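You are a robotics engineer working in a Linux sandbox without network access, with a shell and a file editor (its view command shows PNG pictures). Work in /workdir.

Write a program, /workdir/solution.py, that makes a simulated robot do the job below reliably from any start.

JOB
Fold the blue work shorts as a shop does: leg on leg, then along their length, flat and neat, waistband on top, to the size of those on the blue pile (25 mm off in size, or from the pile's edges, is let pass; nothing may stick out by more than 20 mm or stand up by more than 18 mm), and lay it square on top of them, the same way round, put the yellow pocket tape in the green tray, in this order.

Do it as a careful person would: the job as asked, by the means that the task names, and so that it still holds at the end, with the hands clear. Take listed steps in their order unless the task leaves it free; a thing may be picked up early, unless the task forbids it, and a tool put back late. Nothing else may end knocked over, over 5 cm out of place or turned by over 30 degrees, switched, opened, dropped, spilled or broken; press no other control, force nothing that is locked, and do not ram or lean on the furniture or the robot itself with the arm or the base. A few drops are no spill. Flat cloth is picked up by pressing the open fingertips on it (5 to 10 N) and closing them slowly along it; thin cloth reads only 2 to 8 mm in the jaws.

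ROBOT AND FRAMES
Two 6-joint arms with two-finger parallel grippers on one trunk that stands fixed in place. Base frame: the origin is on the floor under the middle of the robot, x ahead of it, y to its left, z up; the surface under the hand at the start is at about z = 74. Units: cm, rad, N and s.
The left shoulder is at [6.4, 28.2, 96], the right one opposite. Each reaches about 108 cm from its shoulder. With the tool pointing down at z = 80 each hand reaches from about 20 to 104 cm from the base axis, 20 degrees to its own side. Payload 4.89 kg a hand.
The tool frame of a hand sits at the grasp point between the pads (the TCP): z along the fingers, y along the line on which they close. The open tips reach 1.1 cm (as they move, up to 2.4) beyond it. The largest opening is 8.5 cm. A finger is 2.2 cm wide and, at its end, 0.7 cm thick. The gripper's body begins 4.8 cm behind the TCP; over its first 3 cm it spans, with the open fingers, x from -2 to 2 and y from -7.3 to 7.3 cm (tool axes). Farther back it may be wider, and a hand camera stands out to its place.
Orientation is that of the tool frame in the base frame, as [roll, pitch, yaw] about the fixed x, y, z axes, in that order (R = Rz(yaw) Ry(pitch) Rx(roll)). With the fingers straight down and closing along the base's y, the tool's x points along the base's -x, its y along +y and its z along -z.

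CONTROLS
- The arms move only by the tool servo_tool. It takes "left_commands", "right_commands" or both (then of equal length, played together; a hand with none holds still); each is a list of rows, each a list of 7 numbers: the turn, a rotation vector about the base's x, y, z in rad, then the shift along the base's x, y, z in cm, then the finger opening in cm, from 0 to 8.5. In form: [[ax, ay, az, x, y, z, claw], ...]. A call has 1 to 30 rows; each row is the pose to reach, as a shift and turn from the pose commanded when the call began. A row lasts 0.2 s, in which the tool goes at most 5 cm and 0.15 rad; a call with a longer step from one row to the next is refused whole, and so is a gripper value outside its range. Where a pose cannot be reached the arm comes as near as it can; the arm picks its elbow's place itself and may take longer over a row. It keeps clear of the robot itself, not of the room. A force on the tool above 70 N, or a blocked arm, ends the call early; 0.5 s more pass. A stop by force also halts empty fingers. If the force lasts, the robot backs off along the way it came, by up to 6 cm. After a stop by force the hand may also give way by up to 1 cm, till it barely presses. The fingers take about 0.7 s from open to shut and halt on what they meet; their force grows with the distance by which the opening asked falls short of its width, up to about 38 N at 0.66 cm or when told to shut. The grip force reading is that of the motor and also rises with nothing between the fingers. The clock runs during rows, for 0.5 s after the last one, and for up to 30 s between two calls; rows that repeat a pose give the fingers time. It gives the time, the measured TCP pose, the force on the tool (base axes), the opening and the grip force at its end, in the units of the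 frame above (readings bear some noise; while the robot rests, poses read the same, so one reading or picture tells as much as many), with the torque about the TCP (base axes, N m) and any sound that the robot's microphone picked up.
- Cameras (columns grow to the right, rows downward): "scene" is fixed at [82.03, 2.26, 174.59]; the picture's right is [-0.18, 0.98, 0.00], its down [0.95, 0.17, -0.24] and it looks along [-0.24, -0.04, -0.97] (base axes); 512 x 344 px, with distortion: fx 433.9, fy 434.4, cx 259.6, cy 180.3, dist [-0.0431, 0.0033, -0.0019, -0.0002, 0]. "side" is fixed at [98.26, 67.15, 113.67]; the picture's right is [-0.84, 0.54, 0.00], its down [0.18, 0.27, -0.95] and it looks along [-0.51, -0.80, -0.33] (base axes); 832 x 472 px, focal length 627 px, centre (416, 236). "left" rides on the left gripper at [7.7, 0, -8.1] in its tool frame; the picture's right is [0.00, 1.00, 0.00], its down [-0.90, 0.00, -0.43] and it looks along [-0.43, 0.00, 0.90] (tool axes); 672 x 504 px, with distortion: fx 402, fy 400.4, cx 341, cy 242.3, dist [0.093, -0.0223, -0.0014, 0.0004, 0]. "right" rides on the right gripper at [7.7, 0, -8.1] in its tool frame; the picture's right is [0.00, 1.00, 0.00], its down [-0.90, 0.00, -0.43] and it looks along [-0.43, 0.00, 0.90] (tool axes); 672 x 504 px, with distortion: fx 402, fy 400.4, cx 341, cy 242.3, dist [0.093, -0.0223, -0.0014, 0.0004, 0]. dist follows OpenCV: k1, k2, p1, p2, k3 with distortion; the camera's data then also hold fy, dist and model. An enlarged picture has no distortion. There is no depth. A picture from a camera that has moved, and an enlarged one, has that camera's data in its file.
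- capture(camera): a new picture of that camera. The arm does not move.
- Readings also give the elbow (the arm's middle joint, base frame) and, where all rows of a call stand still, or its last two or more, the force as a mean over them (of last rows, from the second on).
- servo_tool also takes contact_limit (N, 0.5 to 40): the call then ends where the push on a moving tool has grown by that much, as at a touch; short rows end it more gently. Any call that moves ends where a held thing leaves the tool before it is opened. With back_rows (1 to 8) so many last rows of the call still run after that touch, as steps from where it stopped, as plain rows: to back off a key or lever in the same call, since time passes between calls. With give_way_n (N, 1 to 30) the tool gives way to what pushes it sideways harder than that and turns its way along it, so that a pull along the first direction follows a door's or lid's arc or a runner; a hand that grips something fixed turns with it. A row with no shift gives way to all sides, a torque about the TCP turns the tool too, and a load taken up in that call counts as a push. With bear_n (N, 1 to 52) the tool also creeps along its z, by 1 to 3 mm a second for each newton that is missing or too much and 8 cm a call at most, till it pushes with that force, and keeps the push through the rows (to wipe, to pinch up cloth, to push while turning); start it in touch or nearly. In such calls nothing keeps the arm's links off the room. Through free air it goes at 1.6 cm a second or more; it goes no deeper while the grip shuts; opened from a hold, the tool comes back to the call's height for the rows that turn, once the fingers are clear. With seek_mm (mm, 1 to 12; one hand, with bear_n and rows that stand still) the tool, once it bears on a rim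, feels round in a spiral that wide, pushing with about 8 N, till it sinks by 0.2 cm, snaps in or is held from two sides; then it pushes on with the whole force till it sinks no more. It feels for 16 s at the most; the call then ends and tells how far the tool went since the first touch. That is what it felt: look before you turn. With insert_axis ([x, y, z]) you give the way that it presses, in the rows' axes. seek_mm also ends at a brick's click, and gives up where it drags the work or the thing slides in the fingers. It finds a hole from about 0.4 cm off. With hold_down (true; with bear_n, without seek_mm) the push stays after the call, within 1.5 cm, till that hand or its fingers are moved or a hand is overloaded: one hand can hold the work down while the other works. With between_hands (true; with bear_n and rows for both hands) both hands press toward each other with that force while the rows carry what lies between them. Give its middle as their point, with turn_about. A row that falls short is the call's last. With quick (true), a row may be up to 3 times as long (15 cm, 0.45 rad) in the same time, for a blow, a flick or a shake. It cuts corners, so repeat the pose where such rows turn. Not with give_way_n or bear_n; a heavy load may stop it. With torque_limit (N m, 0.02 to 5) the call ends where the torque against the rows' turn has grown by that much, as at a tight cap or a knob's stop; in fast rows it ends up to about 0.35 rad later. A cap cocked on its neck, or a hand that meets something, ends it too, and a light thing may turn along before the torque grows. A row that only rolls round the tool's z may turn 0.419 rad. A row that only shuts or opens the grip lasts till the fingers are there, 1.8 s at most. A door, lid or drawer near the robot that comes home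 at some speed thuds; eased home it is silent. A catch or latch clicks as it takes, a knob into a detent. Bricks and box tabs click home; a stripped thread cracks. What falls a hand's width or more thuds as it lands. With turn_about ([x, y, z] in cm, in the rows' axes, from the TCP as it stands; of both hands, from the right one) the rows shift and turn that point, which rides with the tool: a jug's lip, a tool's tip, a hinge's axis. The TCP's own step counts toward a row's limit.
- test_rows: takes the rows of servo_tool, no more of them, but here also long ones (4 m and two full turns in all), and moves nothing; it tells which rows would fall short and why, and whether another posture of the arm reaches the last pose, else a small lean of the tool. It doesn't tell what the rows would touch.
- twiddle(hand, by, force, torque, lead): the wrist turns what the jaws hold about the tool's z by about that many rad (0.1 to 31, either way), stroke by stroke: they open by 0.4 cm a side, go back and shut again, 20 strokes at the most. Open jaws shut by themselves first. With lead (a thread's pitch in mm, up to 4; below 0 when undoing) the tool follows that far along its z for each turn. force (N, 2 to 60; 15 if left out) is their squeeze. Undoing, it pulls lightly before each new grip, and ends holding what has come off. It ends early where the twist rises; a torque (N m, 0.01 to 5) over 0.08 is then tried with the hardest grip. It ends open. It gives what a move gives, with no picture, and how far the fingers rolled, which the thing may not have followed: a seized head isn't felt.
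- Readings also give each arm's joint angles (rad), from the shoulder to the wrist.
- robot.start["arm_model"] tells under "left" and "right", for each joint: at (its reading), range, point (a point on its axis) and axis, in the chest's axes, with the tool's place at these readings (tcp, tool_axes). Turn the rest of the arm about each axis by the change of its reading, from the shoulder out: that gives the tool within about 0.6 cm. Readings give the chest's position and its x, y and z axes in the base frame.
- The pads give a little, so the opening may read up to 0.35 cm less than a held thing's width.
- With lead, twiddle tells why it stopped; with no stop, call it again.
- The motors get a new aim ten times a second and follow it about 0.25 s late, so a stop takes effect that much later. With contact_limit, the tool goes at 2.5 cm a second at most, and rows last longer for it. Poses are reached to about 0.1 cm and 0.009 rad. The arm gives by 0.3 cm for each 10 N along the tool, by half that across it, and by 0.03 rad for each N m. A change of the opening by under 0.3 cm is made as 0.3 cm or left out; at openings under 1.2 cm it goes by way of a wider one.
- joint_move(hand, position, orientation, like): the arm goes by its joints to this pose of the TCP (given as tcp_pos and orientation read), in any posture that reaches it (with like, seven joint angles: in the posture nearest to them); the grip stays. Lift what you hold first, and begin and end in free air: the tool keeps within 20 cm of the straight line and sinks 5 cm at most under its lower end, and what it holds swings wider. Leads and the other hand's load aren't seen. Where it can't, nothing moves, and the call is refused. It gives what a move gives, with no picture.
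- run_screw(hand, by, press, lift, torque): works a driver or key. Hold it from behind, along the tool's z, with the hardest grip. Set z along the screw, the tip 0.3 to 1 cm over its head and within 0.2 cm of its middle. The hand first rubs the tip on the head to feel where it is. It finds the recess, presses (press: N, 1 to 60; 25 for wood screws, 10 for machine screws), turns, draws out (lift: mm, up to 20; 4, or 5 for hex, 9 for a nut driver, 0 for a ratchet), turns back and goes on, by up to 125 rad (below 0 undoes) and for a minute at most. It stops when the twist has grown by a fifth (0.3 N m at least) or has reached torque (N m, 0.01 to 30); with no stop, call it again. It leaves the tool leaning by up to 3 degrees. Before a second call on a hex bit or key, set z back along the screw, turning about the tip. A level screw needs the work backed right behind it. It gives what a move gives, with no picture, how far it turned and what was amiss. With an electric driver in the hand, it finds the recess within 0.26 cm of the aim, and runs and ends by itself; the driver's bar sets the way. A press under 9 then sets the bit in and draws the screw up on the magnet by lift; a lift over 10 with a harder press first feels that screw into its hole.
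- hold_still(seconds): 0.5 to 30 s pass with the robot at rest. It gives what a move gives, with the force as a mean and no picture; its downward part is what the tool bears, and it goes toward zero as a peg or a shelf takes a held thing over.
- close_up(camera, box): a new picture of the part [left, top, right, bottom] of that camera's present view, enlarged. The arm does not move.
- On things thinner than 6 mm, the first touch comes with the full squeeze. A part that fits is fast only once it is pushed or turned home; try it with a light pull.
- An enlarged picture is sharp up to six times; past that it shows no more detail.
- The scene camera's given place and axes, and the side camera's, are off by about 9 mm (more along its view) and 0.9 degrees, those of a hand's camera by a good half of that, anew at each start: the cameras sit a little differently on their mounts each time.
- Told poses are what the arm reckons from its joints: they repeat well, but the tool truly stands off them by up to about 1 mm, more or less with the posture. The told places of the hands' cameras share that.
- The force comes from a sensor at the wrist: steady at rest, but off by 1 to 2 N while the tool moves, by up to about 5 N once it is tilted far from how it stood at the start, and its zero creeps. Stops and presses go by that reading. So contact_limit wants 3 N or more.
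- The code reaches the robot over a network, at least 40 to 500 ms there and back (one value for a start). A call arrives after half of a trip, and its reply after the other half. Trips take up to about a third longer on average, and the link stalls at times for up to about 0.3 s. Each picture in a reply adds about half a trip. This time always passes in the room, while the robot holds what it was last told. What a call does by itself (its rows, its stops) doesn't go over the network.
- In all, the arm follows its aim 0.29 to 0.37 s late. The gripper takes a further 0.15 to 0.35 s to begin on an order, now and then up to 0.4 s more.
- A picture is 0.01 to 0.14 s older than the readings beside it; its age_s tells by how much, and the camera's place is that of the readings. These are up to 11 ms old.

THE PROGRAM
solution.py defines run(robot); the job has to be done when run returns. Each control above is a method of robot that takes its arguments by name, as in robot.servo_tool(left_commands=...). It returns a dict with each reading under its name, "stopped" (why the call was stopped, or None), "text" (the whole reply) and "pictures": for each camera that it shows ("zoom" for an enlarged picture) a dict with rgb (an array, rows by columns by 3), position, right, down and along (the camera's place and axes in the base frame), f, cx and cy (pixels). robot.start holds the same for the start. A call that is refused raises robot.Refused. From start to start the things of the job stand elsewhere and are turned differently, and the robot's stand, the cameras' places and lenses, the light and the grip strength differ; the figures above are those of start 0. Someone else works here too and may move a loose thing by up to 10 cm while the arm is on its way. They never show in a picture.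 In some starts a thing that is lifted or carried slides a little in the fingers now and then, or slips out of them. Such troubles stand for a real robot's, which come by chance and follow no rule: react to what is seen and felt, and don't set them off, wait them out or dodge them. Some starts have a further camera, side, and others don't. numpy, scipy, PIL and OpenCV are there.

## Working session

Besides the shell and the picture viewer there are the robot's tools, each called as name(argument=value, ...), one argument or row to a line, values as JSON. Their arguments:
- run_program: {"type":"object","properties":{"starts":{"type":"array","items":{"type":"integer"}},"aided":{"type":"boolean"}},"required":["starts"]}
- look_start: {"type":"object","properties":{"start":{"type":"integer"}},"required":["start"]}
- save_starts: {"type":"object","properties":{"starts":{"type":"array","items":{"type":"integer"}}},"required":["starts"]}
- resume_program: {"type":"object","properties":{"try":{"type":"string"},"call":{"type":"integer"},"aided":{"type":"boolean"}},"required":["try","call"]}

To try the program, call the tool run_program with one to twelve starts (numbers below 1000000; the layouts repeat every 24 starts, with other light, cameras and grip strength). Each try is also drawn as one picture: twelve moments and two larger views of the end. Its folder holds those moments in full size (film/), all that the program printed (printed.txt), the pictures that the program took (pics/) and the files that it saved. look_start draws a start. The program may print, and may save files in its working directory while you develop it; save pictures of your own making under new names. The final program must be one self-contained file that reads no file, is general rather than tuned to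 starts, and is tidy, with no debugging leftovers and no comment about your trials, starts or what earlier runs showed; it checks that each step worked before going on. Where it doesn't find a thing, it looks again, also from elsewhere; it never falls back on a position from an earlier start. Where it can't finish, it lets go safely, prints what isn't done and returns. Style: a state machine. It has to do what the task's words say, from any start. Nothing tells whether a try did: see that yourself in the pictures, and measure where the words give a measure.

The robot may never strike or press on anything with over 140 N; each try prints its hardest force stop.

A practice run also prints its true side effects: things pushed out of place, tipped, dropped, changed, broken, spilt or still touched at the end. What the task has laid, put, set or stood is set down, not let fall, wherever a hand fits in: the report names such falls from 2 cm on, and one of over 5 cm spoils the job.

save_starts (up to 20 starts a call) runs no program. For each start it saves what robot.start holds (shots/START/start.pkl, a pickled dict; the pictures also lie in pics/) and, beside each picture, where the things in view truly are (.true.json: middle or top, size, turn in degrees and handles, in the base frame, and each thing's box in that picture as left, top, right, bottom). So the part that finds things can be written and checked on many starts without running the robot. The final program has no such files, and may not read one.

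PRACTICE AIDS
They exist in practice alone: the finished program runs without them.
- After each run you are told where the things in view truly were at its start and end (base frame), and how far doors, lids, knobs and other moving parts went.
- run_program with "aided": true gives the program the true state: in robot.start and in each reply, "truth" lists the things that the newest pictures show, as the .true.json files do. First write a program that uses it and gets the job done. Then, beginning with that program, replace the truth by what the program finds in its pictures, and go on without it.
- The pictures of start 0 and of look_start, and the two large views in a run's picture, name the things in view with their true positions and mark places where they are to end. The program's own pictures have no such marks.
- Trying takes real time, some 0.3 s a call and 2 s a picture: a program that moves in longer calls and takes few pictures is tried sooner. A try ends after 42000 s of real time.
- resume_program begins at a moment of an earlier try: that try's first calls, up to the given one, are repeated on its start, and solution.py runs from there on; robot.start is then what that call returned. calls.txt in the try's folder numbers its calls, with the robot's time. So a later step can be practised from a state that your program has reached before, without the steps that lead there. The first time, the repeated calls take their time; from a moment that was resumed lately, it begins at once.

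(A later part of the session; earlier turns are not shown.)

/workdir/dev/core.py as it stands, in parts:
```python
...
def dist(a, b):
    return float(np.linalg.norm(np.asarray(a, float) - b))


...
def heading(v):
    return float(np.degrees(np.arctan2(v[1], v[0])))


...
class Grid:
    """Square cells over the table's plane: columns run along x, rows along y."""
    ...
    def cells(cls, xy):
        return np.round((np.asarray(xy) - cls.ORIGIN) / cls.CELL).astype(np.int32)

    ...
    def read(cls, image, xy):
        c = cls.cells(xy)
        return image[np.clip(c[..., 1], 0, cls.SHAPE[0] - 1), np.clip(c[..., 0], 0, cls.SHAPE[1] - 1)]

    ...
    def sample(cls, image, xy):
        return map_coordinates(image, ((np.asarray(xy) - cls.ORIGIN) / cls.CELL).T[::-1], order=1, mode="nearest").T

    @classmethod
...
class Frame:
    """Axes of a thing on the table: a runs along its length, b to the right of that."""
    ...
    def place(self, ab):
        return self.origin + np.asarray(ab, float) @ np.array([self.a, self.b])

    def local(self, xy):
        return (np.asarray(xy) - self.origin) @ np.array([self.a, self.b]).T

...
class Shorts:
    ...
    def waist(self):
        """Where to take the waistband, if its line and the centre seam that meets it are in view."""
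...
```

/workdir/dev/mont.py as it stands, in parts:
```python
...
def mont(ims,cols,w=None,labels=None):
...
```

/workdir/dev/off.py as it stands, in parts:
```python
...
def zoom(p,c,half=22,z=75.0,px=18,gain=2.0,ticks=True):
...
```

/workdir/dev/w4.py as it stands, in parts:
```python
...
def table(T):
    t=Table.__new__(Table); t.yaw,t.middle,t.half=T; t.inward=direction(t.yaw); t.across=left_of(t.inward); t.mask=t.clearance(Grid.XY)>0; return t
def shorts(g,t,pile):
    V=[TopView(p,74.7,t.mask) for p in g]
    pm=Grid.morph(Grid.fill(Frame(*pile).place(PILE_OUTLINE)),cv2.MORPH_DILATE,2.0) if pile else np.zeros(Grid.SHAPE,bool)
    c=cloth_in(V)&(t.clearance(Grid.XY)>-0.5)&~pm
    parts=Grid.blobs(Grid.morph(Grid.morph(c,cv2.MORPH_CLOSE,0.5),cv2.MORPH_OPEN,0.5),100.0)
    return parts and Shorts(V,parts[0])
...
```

```bash
cd /workdir && cat dev/mock.py dev/off.py dev/t2.py dev/r6.py dev/c2.py
```

```text
"""kinematic robot + crude one-layer cloth, to catch bugs offline"""
import sys,os,pickle,json,importlib.util,copy
sys.path.insert(0,'/workdir/dev')
import numpy as np, cv2
from scipy.spatial import Delaunay
from scipy.spatial.transform import Rotation
import core as C
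from t2 import truth as shot_truth
HALF=[(0,18.8),(4,19),(27,27.2),(46.5,29.7),(46.5,5.5),(28.7,0)]
PILES={0:(84.8,-33.2,6.5),1:(87.7,-42.8,-9.5),2:(94.4,-22.3,16.4),4:(86,-24,0),14:(92,-23,-10),16:(86,-39,5),18:(85,-24,-5),20:(90,-25,5)}
class Refused(Exception): pass
class Cloth:
    def __init__(s,centre,rng):
        poly=np.array(HALF+[(a,-b) for a,b in HALF[-2::-1]],np.float32)
        rim=C.along_outline(poly,3.6); g=np.array([(a,b) for a in np.arange(3,54,3.5) for b in np.arange(-31.5,32,3.5) if cv2.pointPolygonTest(poly,(float(a),float(b)),True)>2])
        s.uv=np.vstack([rim,g]); T=Delaunay(s.uv).simplices
        s.T=np.array([t for t in T if cv2.pointPolygonTest(poly,tuple(map(float,s.uv[t].mean(0))),True)>0.2])
        E=np.unique(np.sort(np.vstack([s.T[:,[0,1]],s.T[:,[1,2]],s.T[:,[0,2]]]),1),axis=0); s.E=E
        n=len(s.uv); s.L=np.linalg.norm(s.uv[E[:,0]]-s.uv[E[:,1]],axis=1)
        from scipy.sparse import coo_matrix, csgraph
        d=np.linalg.norm(s.uv[:,None]-s.uv,axis=2); mid=(s.uv[:,None]+s.uv)/2
        ok=(d<11)&~((mid[...,0]>29)&(s.uv[:,None,1]*s.uv[None,:,1]<0)); s.geo=csgraph.shortest_path(np.where(ok,d,0))
        s.B=np.argwhere(np.triu(ok&(d>5.5)&(d<7.6))); s.LB=d[s.B[:,0],s.B[:,1]]
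        mk=lambda E:coo_matrix((np.r_[np.ones(len(E)),-np.ones(len(E))],(np.r_[E[:,0],E[:,1]],np.r_[np.arange(len(E)),np.arange(len(E))])),(n,len(E))).tocsr()
        s.M=mk(E); s.MB=mk(s.B); s.MT=s.M.T.tocsr(); s.MBT=s.MB.T.tocsr()
        s.own=[np.argmin(np.linalg.norm(s.uv-p,axis=1)) for p in ((46.5,30),(46.5,-30),(0,-18.8),(0,18.8),(0,0))]
        D=Delaunay(s.uv); s.lines=[]
        for q in (np.linspace((4,-18.5),(4,18.5),20),np.linspace((4,0),(28.3,0),14)):
            k=D.find_simplex(q); w=np.einsum('nij,nj->ni',D.transform[k,:2],q-D.transform[k,2]); s.lines.append((D.simplices[k],np.c_[w,1-w.sum(1)]))
        x=s.uv.copy(); z=np.zeros(n)
        for nrm,off in (((0.35,-0.94),16),((-0.9,-0.43),-16),((0.1,1.0),21),((1,-0.2),44)):
            nrm=C.unit(nrm); dd=x@nrm-off; x=x-2*np.maximum(dd,0)[:,None]*nrm
        x=(x-(x.min(0)+x.max(0))/2)@C.turn(C.UP,180+rng.uniform(-30,30))[:2,:2].T+centre
        s.x=np.c_[x,np.full(n,74.3)]; s.v=np.zeros((n,3)); s.pins={}; s.awake=0
    def step(s,floor,pins,dt=0.0125):
        s.v[:,2]-=981*dt; s.v*=0.985; p=s.x+s.v*dt; fl=floor(s.x); touch=(p[:,2]<fl)&(s.x[:,2]>fl-4)
        p[touch,:2]=s.x[touch,:2]
        for it in range(8):
            d=s.MT@p; l=np.sqrt((d*d).sum(1))+1e-9; p-=s.M@(d*(0.27*(l-s.L)/l)[:,None])
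            if it%4==0: d=s.MBT@p; l=np.sqrt((d*d).sum(1))+1e-9; p-=s.MB@(d*(0.006*(l-s.LB)/l)[:,None])
            for i,q in pins:
                p[i]=q; 
                if it%4==3:
                    d=p-q; l=np.sqrt((d*d).sum(1))+1e-9; p-=d*(np.maximum(l-s.geo[i],0)/l)[:,None]
            p[touch,2]=np.maximum(p[touch,2],fl[touch])
        d=p[touch,:2]-s.x[touch,:2]; l=np.linalg.norm(d,axis=1,keepdims=True)+1e-9; p[touch,:2]=s.x[touch,:2]+d*np.maximum(l-0.06,0)/l
        s.v=(p-s.x)/dt; s.v[touch]*=0.3; s.x=p
class Mock:
    Refused=Refused
    def __init__(s,n,variant=None,slips=()):
        s.variant=variant; s.start=st=pickle.load(open(f'/workdir/shots/{n}/start.pkl','rb')); th=shot_truth(n); s.t=0; s.slips=list(slips); s.calls=0
        tr=th.get('green tray',{'centre':[42.1,-15.2],'yaw':-135}); s.tray=C.Frame(tr['centre'][:2],tr['yaw']+90)
        p=th.get('pile'); c=(*p['centre'][:2],p['yaw']+90) if p else PILES[n]; s.pile=C.Frame(C.Frame(c[:2],c[2]).place(-C.PILE_SIZE/2),c[2])
        s.tape=np.array(th['yellow pocket tape']['centre']); s.cloth=Cloth(np.array(th['blue work shorts']['centre'][:2]),np.random.default_rng(n))
        s.table=s.tray.place([(-8.5,24.5),(53,24.5),(53,-85.5),(-8.5,-85.5)])
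        s.floor=np.where(C.Grid.fill(s.pile.place(C.PILE_OUTLINE)),77.5,np.where(C.Grid.fill(s.table),74.3,0.0))
        s.arm={h:C.Arm(st,h) for h in C.HANDS}; s.P={h:np.array(st[h+'_tcp_pos']) for h in C.HANDS}
        s.R={h:Rotation.from_euler('xyz',st[h+'_orientation']).as_matrix() for h in C.HANDS}; s.G={h:8.5 for h in C.HANDS}; s.held={}; s.cam=copy.deepcopy(st['pictures']); s.warn=[]
        st['truth']=s.truth(); s.film=[]
    def truth(s):
        x=s.cloth.x; o=np.round(x[s.cloth.own],1).tolist()
        return [dict(name='blue work shorts',centre=[0,0,0],own_corners=o[:4],neck=o[4],top_z=round(x[:,2].max(),1),lies_open=0)]
    def reply(s,stopped=None):
        r=dict(time=s.t,stopped=stopped,text='',truth=s.truth(),pictures={})
        for h in C.HANDS:
            k=s.held.get(h); r.update({h+'_tcp_pos':s.P[h].tolist(),h+'_orientation':Rotation.from_matrix(s.R[h]).as_euler('xyz').tolist(),h+'_wrist_force':[0,0,0],h+'_finger_force':0,
               h+'_opening':s.G[h] if k is None else 4.8 if k=='tape' else 0.48*k[1]})
        return r
    def hold_still(s,seconds): s.t+=seconds+0.5; return s.reply()
    def servo_tool(s,quick=False,contact_limit=None,bear_n=None,**kw):
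        s.calls+=1; rows={h:np.array(kw[h+'_commands']) for h in C.HANDS if h+'_commands' in kw}; base={h:(s.P[h].copy(),s.R[h].copy()) for h in rows}; n=len(next(iter(rows.values()))); s.t+=1.1
        for r in rows.values():
            d=np.diff(np.vstack([np.zeros(7),r]),axis=0); k=3 if quick else 1
            if len(r)!=n or n>30 or np.linalg.norm(d[:,3:6],axis=1).max()>5*k or np.linalg.norm(d[:,:3],axis=1).max()>0.15*k+0.01 or r[:,6].min()<0 or r[:,6].max()>8.5 or np.isnan(r).any(): raise Refused(str(d))
        for i in range(n):
            old={h:s.P[h]+1.8*s.R[h][:,2] for h in C.HANDS}; dt=0.2
            for h,r in rows.items():
                p=base[h][0]+r[i,3:6]; R=Rotation.from_rotvec(r[i,:3]).as_matrix()@base[h][1]
                if contact_limit: dt=max(dt,C.dist(p,s.P[h])/2.5)
                if not s.arm[h].reaches(p,R,0.0): s.warn.append(f'call {s.calls} row {i} {h} unreachable {p.round(0)}')
                ax=s.arm[h].wrist(p,R)[2]
                if ax@R[:,0]>0.98: s.warn.append(f'call {s.calls} row {i} {h} joint6')
                low=min((p+R@q)[2] for q in ([0,7.3,-4.8],[0,-7.3,-4.8],[10,0,-8.1]))
                if low<75: s.warn.append(f'call {s.calls} row {i} {h} body low {low:.1f}')
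                s.P[h],s.R[h],s.G[h]=p,R,r[i,6]; tip=p+1.8*R[:,2]
                if h in s.held and s.G[h]>(5.2 if s.held[h]=='tape' else 1.5):
                    if s.held[h]=='tape': s.tape[2]=75.4
                    del s.held[h]
                elif h not in s.held and s.G[h]<4.6 and C.dist(s.tape[:2],p[:2])<1.5 and p[2]<78: s.held[h]='tape'
                elif h not in s.held and s.G[h]<0.1:
                    d=np.linalg.norm(s.cloth.x-tip,axis=1); idx=[]
                    for j in np.argsort(d):
                        if d[j]<2.8 and all(s.cloth.geo[j,q]>9 for q in idx): idx.append(j)
                    if idx: s.held[h]=(idx,len(idx))
                if s.held.get(h)=='tape': s.tape=p-[0,0,1.1]
            a,b=(s.arm[h].spheres(s.P[h],s.R[h]) for h in C.HANDS); gap=(np.linalg.norm(a[:,None,:3]-b[:,:3],axis=2)-a[:,None,3]-b[:,3]).min()
            if gap<-3.5: s.warn.append(f'call {s.calls} row {i} gap {gap:.1f}')
            hc=[h for h in s.held if s.held[h]!='tape']; s.cloth.awake=6 if hc else s.cloth.awake-1; s.t+=dt
            if s.cloth.awake>0:
                for u in np.arange(1,17)/16:
                    s.cloth.step(lambda x:C.Grid.read(s.floor,x[:,:2]),[(j,old[h]+u*(s.P[h]+1.8*s.R[h][:,2]-old[h])) for h in hc for j in s.held[h][0]])
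            if s.slips and s.t>s.slips[0] and s.held:
                s.slips.pop(0); h=list(s.held)[-1]
                if s.held.pop(h)=='tape': s.tape[2]=75.4
                for _ in range(80): s.cloth.step(lambda x:C.Grid.read(s.floor,x[:,:2]),[(j,s.P[k]) for k in s.held if s.held[k]!='tape' for j in s.held[k][0]])
                return s.reply('a held thing left the tool')
            if len(hc)==2:
                over=C.dist(s.P['left'],s.P['right'])-min(s.cloth.geo[a,b] for a in s.held['left'][0] for b in s.held['right'][0])
                if contact_limit and over>-1: return s.reply('the force on the tool changed by as much as was asked')
                if over>2.5: s.warn.append(f'call {s.calls} row {i} overstretch {over:.1f}')
        return s.reply()
    def capture(s,camera):
        if camera not in s.cam: raise Refused('no such camera')
        s.calls+=1; s.t+=0.35; p=dict(s.cam[camera])
        if camera in C.HANDS:
            R=s.R[camera]; p.update(position=s.P[camera]+R@[7.7,0,-8.1],right=R@[0,1,0],down=R@C.unit([-.9,0,-.43]),along=R@C.unit([-.43,0,.9]))
        im=np.zeros_like(p['rgb'])+np.uint8([95,95,100])
        def fill(pts,col):
            px,d=C.project(p,pts)
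            if d.min()>3 and np.abs(px).max()<1500: cv2.fillPoly(im,[np.int32(px*8)],col,shift=3)
        flat=lambda q,z:np.c_[q,np.full(len(q),z)]
        for a in np.arange(-8.5,53,6.15):
            for b in np.arange(-85.5,24,5.5): fill(flat(s.tray.place([(a,b),(a+6.15,b),(a+6.15,b+5.5),(a,b+5.5)]),74),(205,192,180))
        fill(flat(s.pile.place(C.along_outline(C.PILE_OUTLINE,3)),76.8),(70,76,92)); fill(flat(s.tray.place([(-4.2,-7),(4.2,-7),(4.2,7),(-4.2,7)]),76),(30,110,45))
        ring=np.array([C.direction(a) for a in range(0,360,30)]); fill(flat(s.tape[:2]+2.5*ring,s.tape[2]+1.2),(215,160,20)); fill(flat(s.tape[:2]+1.3*ring,s.tape[2]+1.2),(35,35,38))
        for t in s.cloth.T[np.argsort(s.cloth.x[s.cloth.T,2].mean(1))]: fill(s.cloth.x[t],(70,76,92))
        for idx,w in s.cloth.lines:
            px,d=C.project(p,(s.cloth.x[idx]*w[...,None]).sum(1))
            if d.min()>3 and np.abs(px).max()<1500: cv2.polylines(im,[np.int32(px*8)],False,(52,57,70),2,cv2.LINE_AA,3)
        p['rgb']=im; r=s.reply(); r['pictures']={camera:p}
        if camera in C.HANDS: s.film.append(im[::-1,::-1,::-1])
        return r
if __name__=='__main__':
    from mont import mont
    for n in map(int,sys.argv[1].split(',')):
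        d=f'/tmp/mock/{n}'; os.makedirs(d,exist_ok=True); os.chdir(d); os.system('rm -f *')
        spec=importlib.util.spec_from_file_location('sol','/workdir/solution.py'); sol=importlib.util.module_from_spec(spec); spec.loader.exec_module(sol)
        m=Mock(n,tuple(sys.argv[2].split(',')) if len(sys.argv)>2 and sys.argv[2]!='-' else None,[float(x) for x in sys.argv[3].split(',')] if len(sys.argv)>3 else ()); sol.run(m)
        print('start',n,'t %.0f'%m.t,'warnings',len(m.warn),m.warn[::max(1,len(m.warn)//5)][:6])
        if m.film: cv2.imwrite('film.png',mont([np.ascontiguousarray(f) for f in m.film[4:]],5,340))
import sys,pickle,glob,re; sys.path.insert(0,'/workdir/dev')
from core import *
from mont import mont
np.set_printoptions(precision=1,suppress=True,linewidth=220)
S0=pickle.load(open('/workdir/shots/3/start.pkl','rb'))
ARM={h:Arm(S0,h) for h in HANDS}
def cap(f):
    p=pickle.load(open(f,'rb')); p['rgb']=cv2.imdecode(p['rgb'],1); s=p['state']
    p['hidden']=robot_mask(p,p['camera'],{h:(ARM[h],np.array(s[h+'_tcp_pos']),Rotation.from_euler('xyz',s[h+'_orientation']).as_matrix(),s[h+'_opening']) for h in HANDS})
    return p
def caps(run): return sorted(glob.glob(f'/workdir/runs/{run}/**/cap*.pkl',recursive=True))
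def show(img):
    "grid image -> robot's view (x up, y left), BGR"
    if img.ndim==2: img=np.dstack([img.astype(np.uint8)*255]*3)
    return np.ascontiguousarray(img.transpose(1,0,2)[::-1,::-1,::-1])
def poly(img,pts,col,closed=True,w=1): cv2.polylines(img,[Grid.cells(pts).reshape(-1,1,2)],closed,col,w)
def dot(img,p,col,r=4): cv2.circle(img,tuple(int(v) for v in Grid.cells(np.asarray(p)[:2])),r,col,-1)
def ortho_of(ps,z=74.7,box=(35,125,-55,65),scale=1,own=True):
    img=np.zeros(Grid.SHAPE+(3,),np.uint8)
    for p in ps:
        v=TopView(p,z); img[v.seen]=v.rgb[v.seen]
    img=(255*(img/255.)**0.7).astype(np.uint8)
    if own:
        for t in ps[-1]['truth'] or []:
            if 'own_corners' in t:
                for k,c in enumerate(t['own_corners']+[t['neck']]): dot(img,c,[(255,0,0),(255,0,0),(0,255,0),(0,255,0),(255,255,0)][k],3)
    (c0,r0),(c1,r1)=Grid.cells((box[0],box[2])),Grid.cells((box[1],box[3]))
    return show(img[r0:r1,c0:c1])
def groups(run):
    G=[]
    for f in caps(run):
        p=cap(f); p['n']=int(f[-7:-4])
        if G and G[-1][-1]['tag']==p['tag'] and G[-1][-1]['n']==p['n']-1: G[-1].append(p)
        else: G.append([p])
    return G
def raw(p):
    im=(255*(p['rgb']/255.)**0.7).astype(np.uint8)[...,::-1]
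    return np.ascontiguousarray(im[::-1,::-1] if p['camera'] in HANDS and np.array(p['down'])[2]>0.3 else im)
def zoom(p,c,half=22,z=75.0,px=18,gain=2.0,ticks=True):
    "top view around c, x up / y left, ticks each 10 cm"
    hx,hy=(half,half) if np.isscalar(half) else half
    X,Y=np.meshgrid(c[0]+hx-np.arange(int(2*hx*px))/px,c[1]+hy-np.arange(int(2*hy*px))/px,indexing='ij')
    ps=p if isinstance(p,list) else [p]; out=np.zeros(X.shape+(3,),np.uint8)
    for q in ps:
        pix,d=project(q,np.dstack([X,Y,np.full(X.shape,z)]))
        ok=cv2.remap(np.uint8(~q['hidden']),pix,None,cv2.INTER_NEAREST).astype(bool)&(d>1)
        if len(ps)==1: ok[:]=True
        out[ok]=cv2.remap(q['rgb'],pix,None,cv2.INTER_CUBIC)[ok]
    im=np.ascontiguousarray((255*(1-np.exp(-gain*out/255.)) /(1-np.exp(-gain))).astype(np.uint8)[...,::-1])
    if ticks:
        for x in range(0,140,10):
            for y in range(-80,80,10):
                u,v=int((c[1]+hy-y)*px),int((c[0]+hx-x)*px); cv2.drawMarker(im,(u,v),(0,0,255),0,5)
                if 0<v<im.shape[0] and 0<=u<10*px: cv2.putText(im,str(x),(2,v),0,0.4,(0,0,255),1)
                if 0<u<im.shape[1] and 0<=v<10*px: cv2.putText(im,str(y),(u,10),0,0.4,(0,0,255),1)
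    for t in ps[-1]['truth'] or []:
        if 'own_corners' in t:
            for k,q in enumerate(t['own_corners']+[t['neck']]): cv2.circle(im,(int((c[1]+hy-q[1])*px),int((c[0]+hx-q[0])*px)),4,[(0,0,255),(0,128,255),(0,255,0),(0,160,0),(0,255,255)][k],-1)
    return im
from off import *
import json,time
def truth(n):
    th={}
    for cam in ('scene','side','left','right'):
        try:
            for t in json.load(open(f'/workdir/shots/{n}/pics/000_{cam}.true.json'))['things']:
                if t['name'].startswith('folded'):
                    if t['centre'][2]>76: th['pile']=t
                elif 'centre' in t: th[t['name']]=t
        except FileNotFoundError: pass
    return th
if __name__=='__main__':
  ims=[]
  for n in (0,1,2,5,6,7,8,9,11,17,22,23):
    P=[cap(f) for f in caps(f'006_start{n}')]; P=[p for p in P if p['camera']!='scene']
    th=truth(n)
    for p in P:
        for t in p['truth'] or []:
            if 'centre' in t and not t['name'].startswith('folded'): th.setdefault(t['name'],t)
    t0=time.time(); V=[TopView(p) for p in P]; T=Table(V)
    tp=[find_tape(p,T) for p in P]; tr=[find_tray(p,T) for p in P]
    print(n,'t %.1f'%(time.time()-t0),'yaw %.1f'%T.yaw,'near %.1f'%((T.middle-T.half[0]*T.inward)@T.inward),'half',T.half,'left %.1f'%(T.middle@T.across+T.half[1]),
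      '| tape err',[ (r[0]-th['yellow pocket tape']['centre'][:2], round(wrap(r[1]-th['yellow pocket tape']['yaw']))) for r in tp if r] if 'yellow pocket tape' in th else tp,
      '| tray',[(r[0]-th['green tray']['centre'][:2],round(r[1])) for r in tr if r] if 'green tray' in th else '?')
    V=[TopView(p,76,T.mask) for p in P]
    c,seen=fuse(V,'cloth'); img=np.zeros(Grid.SHAPE+(3,),np.uint8)
    for v in V: img[v.seen]=v.rgb[v.seen]
    img=np.ascontiguousarray(img); poly(img,Grid.outline(T.mask),(255,0,0))
    for b in Grid.blobs(Grid.morph(c&(T.clearance(Grid.XY)>-1),cv2.MORPH_OPEN,0.5),50): poly(img,Grid.outline(b),(0,255,0))
    ims.append(show(img))
  cv2.imwrite('/workdir/dev/m1.png',mont(ims,4,470))
from off import *
from t2 import truth
from mock import PILES
A=ARM['left']; print(A.base, ARM['right'].base, S0['arm_model']['left'])
for n in range(24):
    th=truth(n); p=th.get('pile'); c=(*p['centre'][:2],p['yaw']+90) if p else PILES[n]; P=Frame(Frame(c[:2],c[2]).place(-PILE_SIZE/2),c[2])
    out=[]
    for spare,b in ((1.5,2.8),(0.7,2.0)):
        best=None
        for a in np.arange(45,0,-0.5):
            tip=at(P.place((a,b)),PILE_TOP+28)
            for tilt in range(0,100,3):
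                R=turn(at(-left_of(direction(A.azimuth(tip))),0),tilt)@tool(P.yaw-90)
                if A.reaches(tip-2.4*R[:,2],R,spare): best=(a,tilt,round(dist(tip[:2],A.base[:2]))); break
            if best: break
        out.append(best)
    print(n,'*' if not p else ' ',P.origin,round(P.yaw),out)
from off import *
import core
class R: start=S0
B=Body(R)
AX=np.array([[0,1,0],unit([-.9,0,-.43]),unit([-.43,0,.9])]).T
def cam(pose): return pose.pos+pose.rot@Body.CAMERA, pose.rot@AX
def hit(pose,q,x):
    e,C=cam(pose); ray=C@Rotation.from_rotvec(np.radians(x[3:])).as_matrix()@C.T@(q-e); e=e+C@x[:3]; return (e+ray*(q[2]-e[2])/ray[2])[:2]
def J(pose,q): return np.array([(hit(pose,q,1e-3*d)-q[:2])/1e-3 for d in np.eye(6)]).T
def vis(pose,q):
    e,C=cam(pose); d=C.T@(q-e); return abs(d[0]/d[2])<.7 and -.5<d[1]/d[2]<.5
Body.SIGHT=21
for hand,L in (('left',at((68,35),76.6)),('right',at((56,-35),75.2))):
  arm=B.arm[hand]; az=arm.azimuth(L)
  sv=[Pose(np.array([x,27*arm.side,z]),tool(0,t)) for x,z,t in ((46,128,-12),(58,134,18))]
  for name,looks in (('none',[]),('2 close',[(-70,28),(70,28)]),('close+far',[(-60,52),(60,28)]),('3',[(0,56),(-70,28),(70,28)]),('3b',[(-70,50),(70,50),(70,26)]),('2 mid',[(-70,40),(70,40)]),('2 mid45',[(-45,40),(45,40)])):
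    poses=[p for p in sv if vis(p,L)]+[B.viewpoint(hand,L[:2],d,az+y) for y,d in looks]
    A=np.vstack([np.c_[J(p,L),-np.eye(2)] for p in poses])/0.1; H=A.T@A+np.diag([1/.4**2]*6+[1e-6]*2); S=np.linalg.inv(H)[:6,:6]
    out=[]
    for c,d in (((80,15*arm.side),55),((80,15*arm.side),42)):
        p=B.viewpoint(hand,np.array(c,float),d,0.0)
        for o in ((0,0),(15,-15*arm.side),(-15,-15*arm.side)):
            j=J(p,at(np.add(c,o),74.5)); out.append(np.sqrt(np.diag(j@S@j.T)))
    np.set_printoptions(precision=2); print(hand,name,len(poses),*out)
```

```bash
cd /workdir/dev && python3 - <<'E'
s=open('core.py').read()
s=s.replace('''        return map_coordinates(image, ((np.asarray(xy) - cls.ORIGIN) / cls.CELL).T[::-1], order=1, mode="nearest").T
''','''        cells = (np.reshape(xy, (-1, 2)) - cls.ORIGIN) / cls.CELL
        return map_coordinates(image, cells.T[::-1], order=1, mode="nearest").reshape(np.shape(xy)[:-1])
''')
open('core.py','w').write(s)
E
time python3 w4.py; nproc; free -g
```

```text
009 3 heap area 526 0.01s None
009 3 lay2 area 1526 0.01s None
009 3 lay2 area 1470 0.01s None
009 3 lay2 area 1376 0.01s None
009 3 lay2 area 1478 0.01s (False, [6.4, 3.1])
009 15 heap area 523 0.00s None
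009 15 lay2 area 1522 0.01s None
009 15 lay3 area 2075 0.01s (True, [1.4, 2.9])
009 15 lay4 area 1066 0.01s None
009 12 heap area 534 0.00s None
009 12 lay2 area 1480 0.01s (True, [1.7, 2.5])
009 12 lay3 area 2077 0.01s (True, [2.2, 3.3])
009 12 lay4 area 1070 0.01s None
009 13 heap area 506 0.00s None
009 13 lay2 area 1569 0.01s None
009 13 lay3 area 1549 0.01s (True, [3.3, 4.7])
009 13 lay4 area 1099 0.01s None
009 17 heap area 423 0.00s None
009 17 lay2 area 1504 0.01s None
009 17 lay3 area 1438 0.01s (True, [1.9, 2.7])
009 17 lay4 area 1051 0.01s None
009 21 heap area 517 0.00s None
009 21 lay2 area 1312 0.01s None
009 21 lay2 area 1200 0.01s None
009 21 lay2 area 1403 0.01s None
009 21 lay2 area 1397 0.01s None
007 3 heap area 528 0.01s None
007 3 lay2 area 1546 0.01s None
007 3 lay3 area 1116 0.01s None
007 3 double area 1027 0.01s None
007 13 heap area 506 0.00s None
007 13 lay2 area 1561 0.01s (True, [2.5, 2.4])
007 13 lay3x area 1474 0.01s None
007 15 heap area 522 0.00s None
007 15 lay2 area 1539 0.01s (True, [2.0, 2.8])
007 15 lay3 area 1142 0.01s None
007 15 double area 1107 0.01s None
007 16 heap area 525 0.01s None
007 16 lay2 area 1394 0.01s None
007 16 lay2 area 1582 0.01s None
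007 16 stretchW area 963 0.01s None
007 16 stretchW area 1344 0.01s None
007 19 heap area 526 0.00s None
007 19 lay2 area 1406 0.01s None
007 19 lay3 area 1396 0.01s None
007 19 double area 1247 0.01s None
2
               total        used        free      shared  buff/cache   available
Mem:               3           0           3           0           0           3
Swap:              0           0           0
real	0m4.732s
user	0m4.483s
sys	0m0.658s
```

View /workdir/dev/m1.png

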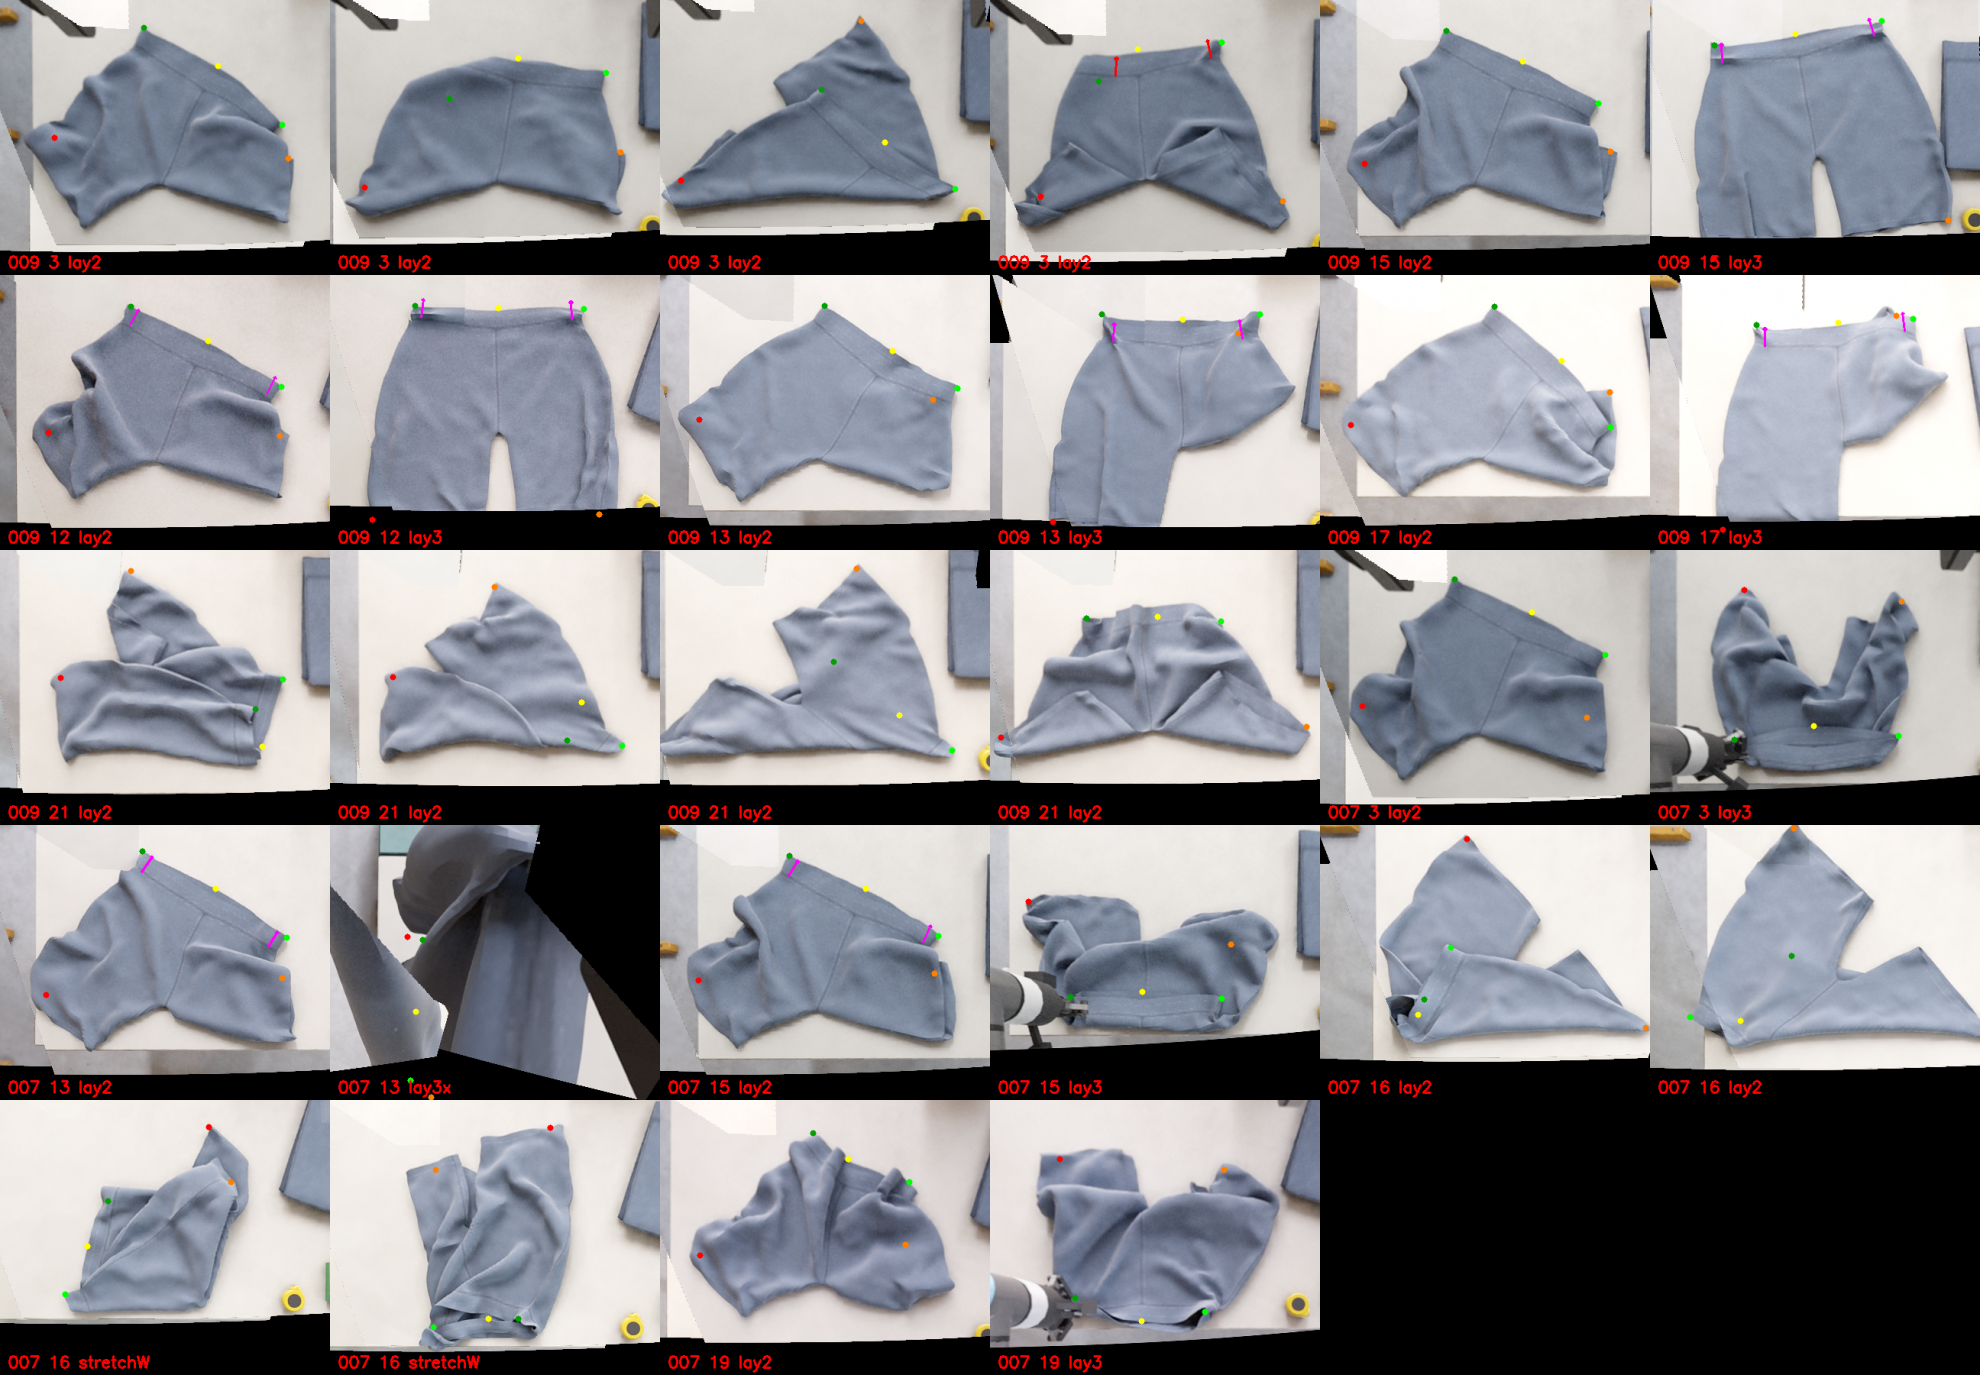

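```bash
cd /workdir/dev && cat > w5.py <<'E'
from w4 import *
ims=[]
for k,(name,g,T,pile) in enumerate(L):
    if k not in [i for i,l in enumerate(L) if l[0] in ('009 3 lay2','009 15 lay2','009 13 lay2','009 17 lay2','007 3 lay2','009 21 lay2','007 19 lay2')]: continue
    t=table(T); S=shorts(g,t,pile); c=S.middle; px=9; im=zoom(g,c,(30,36),z=74.7,px=px,gain=2.5,ticks=False); f=lambda q:(int((c[1]+36-q[1])*px),int((c[0]+30-q[0])*px))
    old=S.trace; n=[0]
    def tr(course,stray):
        p,w=old(course,stray); n[0]+=1
        print(name,n[0],'len',len(p),'stray %.1f mean %.2f'%(stray,w.mean()),''.join(str(int(9*x)) for x in w) if n[0]>1 else '')
        for q,x in zip(p,w): cv2.circle(im,f(q),1+(n[0]>1),(0,int(255*x),int(255*(1-x))),-1)
        return p,w
    S.trace=tr; print(S.waist()); cv2.putText(im,name,(10,520),0,.7,(0,0,255),2); ims.append(im)
cv2.imwrite('m1.png',mont(ims,4,490))
E
python3 w5.py
```

```text
009 3 lay2 1 len 310 stray 1.2 mean 0.15 
None
009 3 lay2 1 len 332 stray 1.2 mean 0.17 
009 3 lay2 2 len 29 stray 14.0 mean 1.00 99999999999999999999999999999
009 3 lay2 3 len 39 stray 6.0 mean 0.51 005799732797219556340450038300892636900
009 3 lay2 4 len 39 stray 6.0 mean 1.00 999999999999999997999999999999999999999
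None
009 3 lay2 1 len 326 stray 1.2 mean 0.15 
None
009 3 lay2 1 len 342 stray 1.2 mean 0.30 
009 3 lay2 2 len 29 stray 13.4 mean 1.00 99999999999999999999999999899
009 3 lay2 3 len 39 stray 6.0 mean 0.65 999999999999999999999999910000000000000
009 3 lay2 4 len 39 stray 6.0 mean 0.66 999999999999999969998007800000999000000
Waist(grips=[(array([88.4, 24.4]), array([ 1., -0.])), (array([92.3,  3.6]), array([1. , 0.2]))], whole=False)
009 15 lay2 1 len 323 stray 1.2 mean 0.26 
009 15 lay2 2 len 30 stray 9.5 mean 0.12 000435954000000000000000000000
None
009 13 lay2 1 len 317 stray 1.2 mean 0.20 
None
009 17 lay2 1 len 311 stray 1.2 mean 0.28 
None
009 21 lay2 1 len 316 stray 1.2 mean 0.27 
None
009 21 lay2 1 len 301 stray 1.2 mean 0.21 
None
009 21 lay2 1 len 356 stray 1.2 mean 0.29 
None
009 21 lay2 1 len 331 stray 1.2 mean 0.27 
009 21 lay2 2 len 29 stray 13.9 mean 0.89 87997999999999985999960079999
009 21 lay2 3 len 39 stray 6.0 mean 0.52 999070573099989990000999997970000000000
009 21 lay2 4 len 39 stray 6.0 mean 0.63 999099999999999999300000999999900000000
None
007 3 lay2 1 len 325 stray 1.2 mean 0.23 
007 3 lay2 2 len 30 stray 9.2 mean 0.22 000000000000095945431546000000
None
007 19 lay2 1 len 305 stray 1.2 mean 0.25 
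None
```

View /workdir/dev/m1.png

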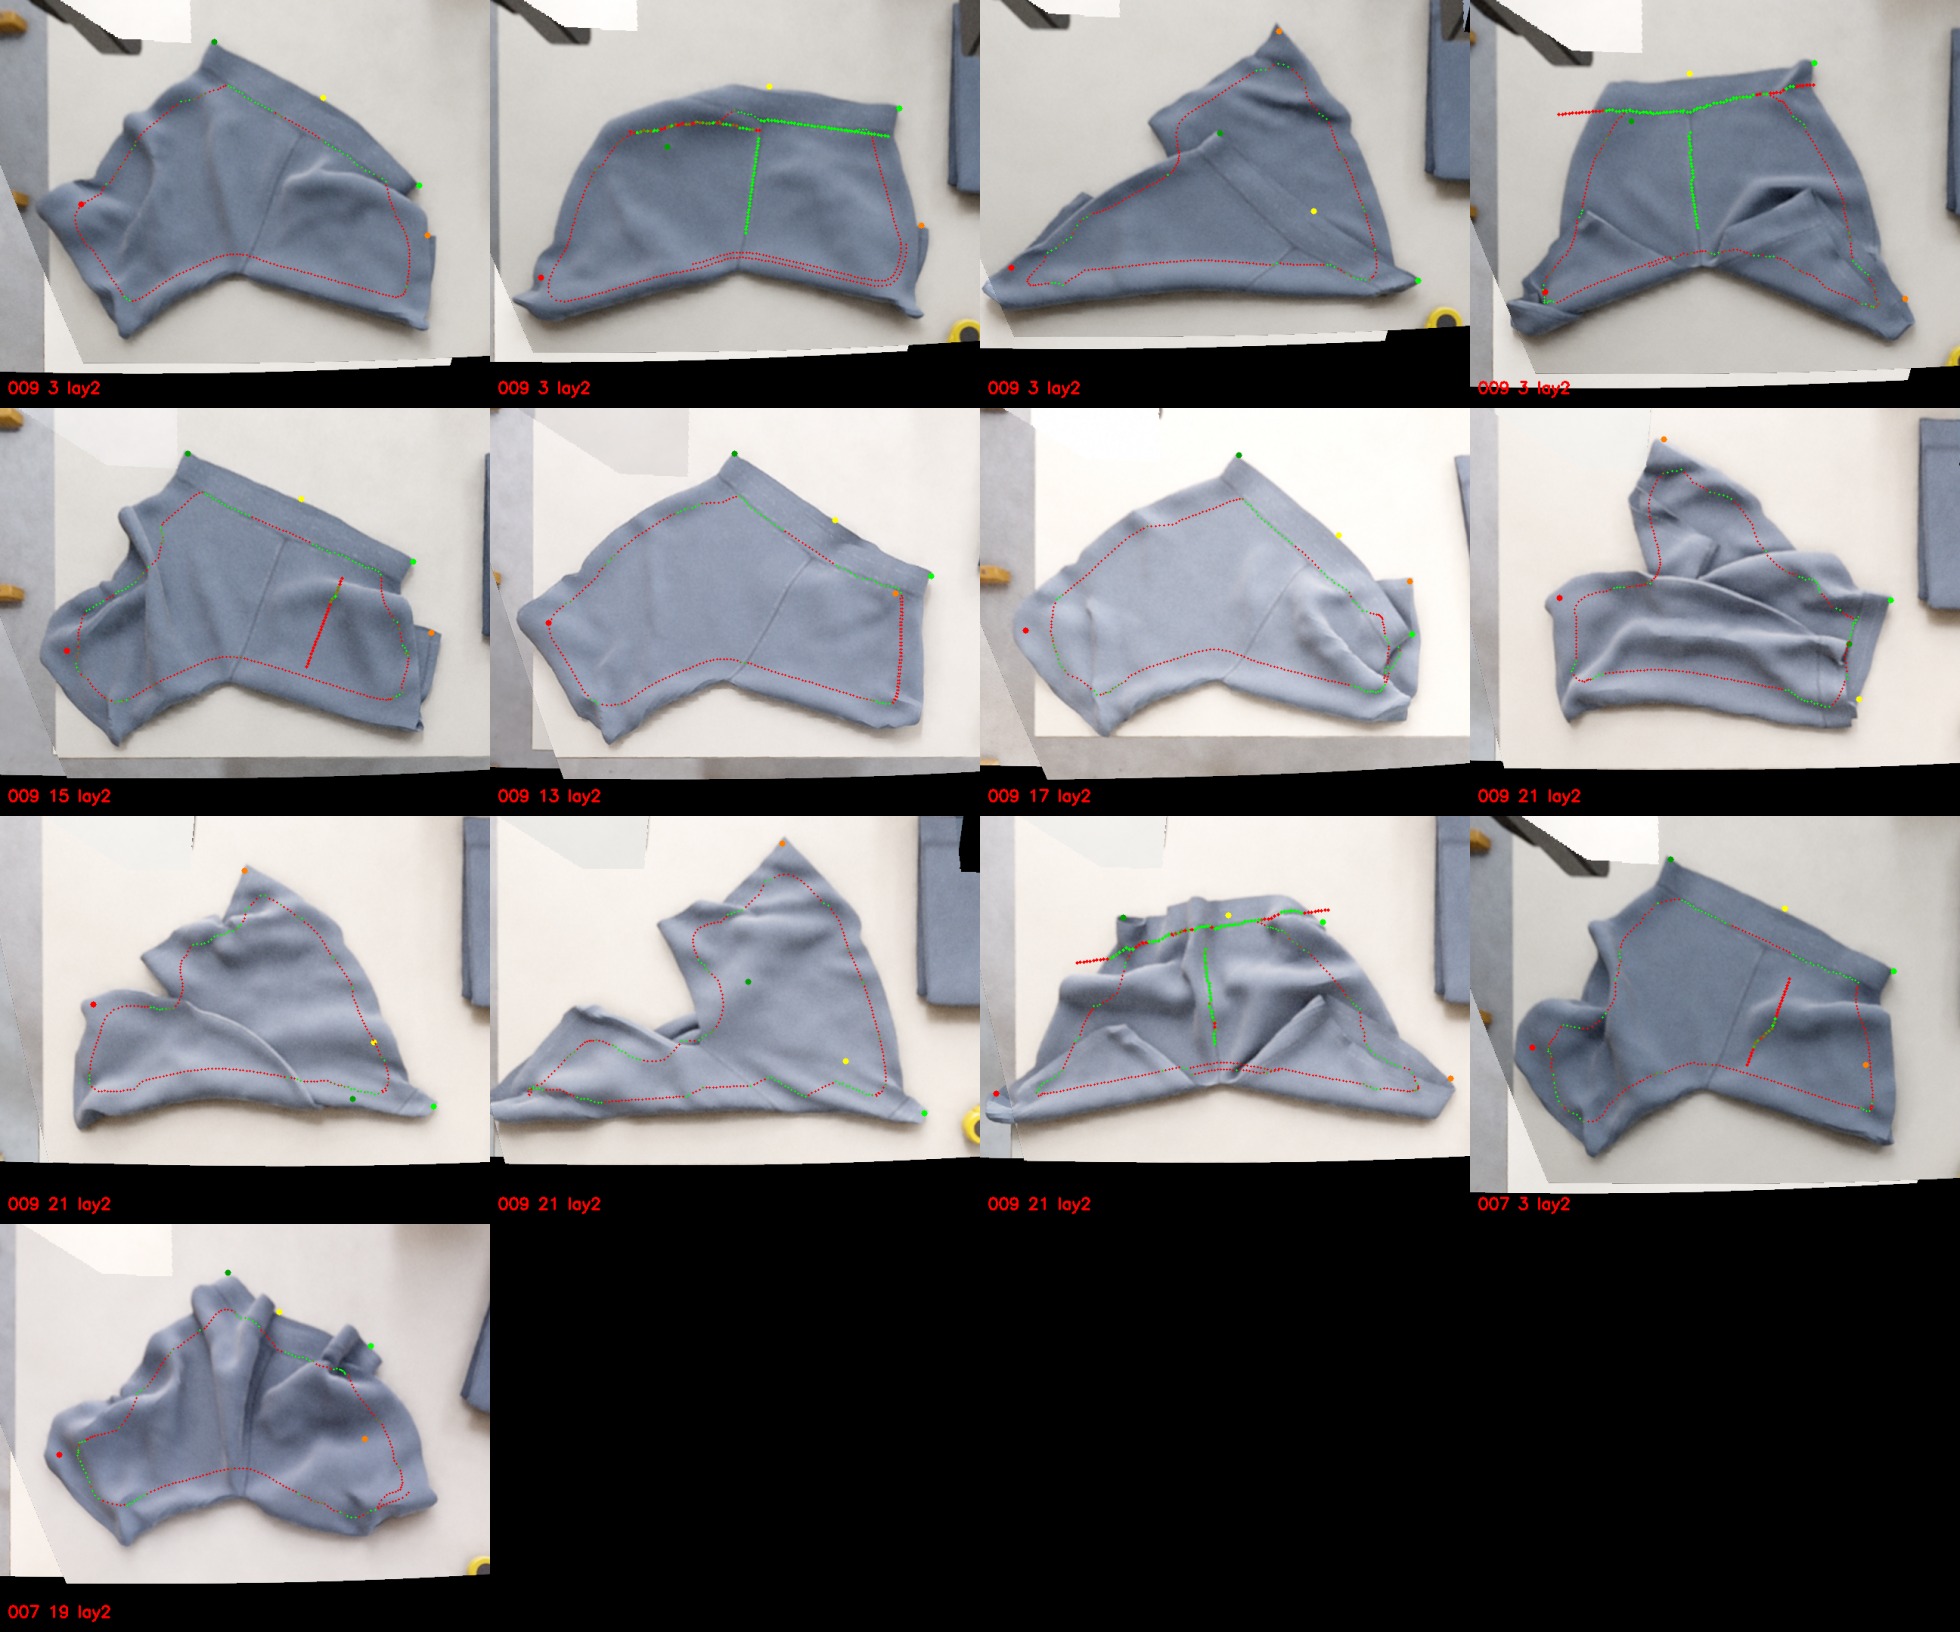

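```bash
cd /workdir/dev && cat > w6.py <<'E'
from w4 import *
ims=[]
for k,(name,g,T,pile) in enumerate(L):
    if name not in ('009 3 lay2','009 15 lay2','009 13 lay2','009 17 lay2','007 3 lay2','009 12 lay2','007 13 lay2','009 15 lay3'): continue
    t=table(T); S=shorts(g,t,pile)
    tr=[q for q in g[-1]['truth'] if 'own_corners' in q][0]; W=np.array(tr['own_corners'])[2:,:2]
    if dist(*W)<33: continue
    F=Frame(W.mean(0),heading(W[1]-W[0])-90)
    if F.local(S.middle)[0]>0: F=Frame(F.origin,F.yaw+180)
    A,B=np.meshgrid(np.arange(3,-14,-0.25),np.arange(-22,22,0.25),indexing='ij'); P=F.place(np.dstack([A,B]))
    for v in S.views:
        G=Grid.sample(v.grey,P); val=np.zeros_like(G); val[2:-2]=np.minimum(G[:-4],G[4:])-G[2:-2]
        lap=np.zeros_like(G); lap[2:-2]=(G[:-4]+G[4:])/2-G[2:-2]
        m=Grid.read(v.seen,P)
        a=np.clip((G-np.median(G))*400+128,0,255)*m; b=np.clip(val/0.03*255,0,255)*m; c=np.clip(lap/0.03*255,0,255)*m
        im=cv2.resize(np.hstack([a,b,c]).astype(np.uint8),None,fx=2,fy=2,interpolation=cv2.INTER_NEAREST); im=np.dstack([im]*3); cv2.putText(im,name,(5,125),0,.5,(0,0,255),1); ims.append(im)
print(len(ims))
cv2.imwrite('m1.png',np.hstack([np.vstack(ims[0::2]),np.vstack(ims[1::2])]))
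E
python3 w6.py
```

```text
20
```

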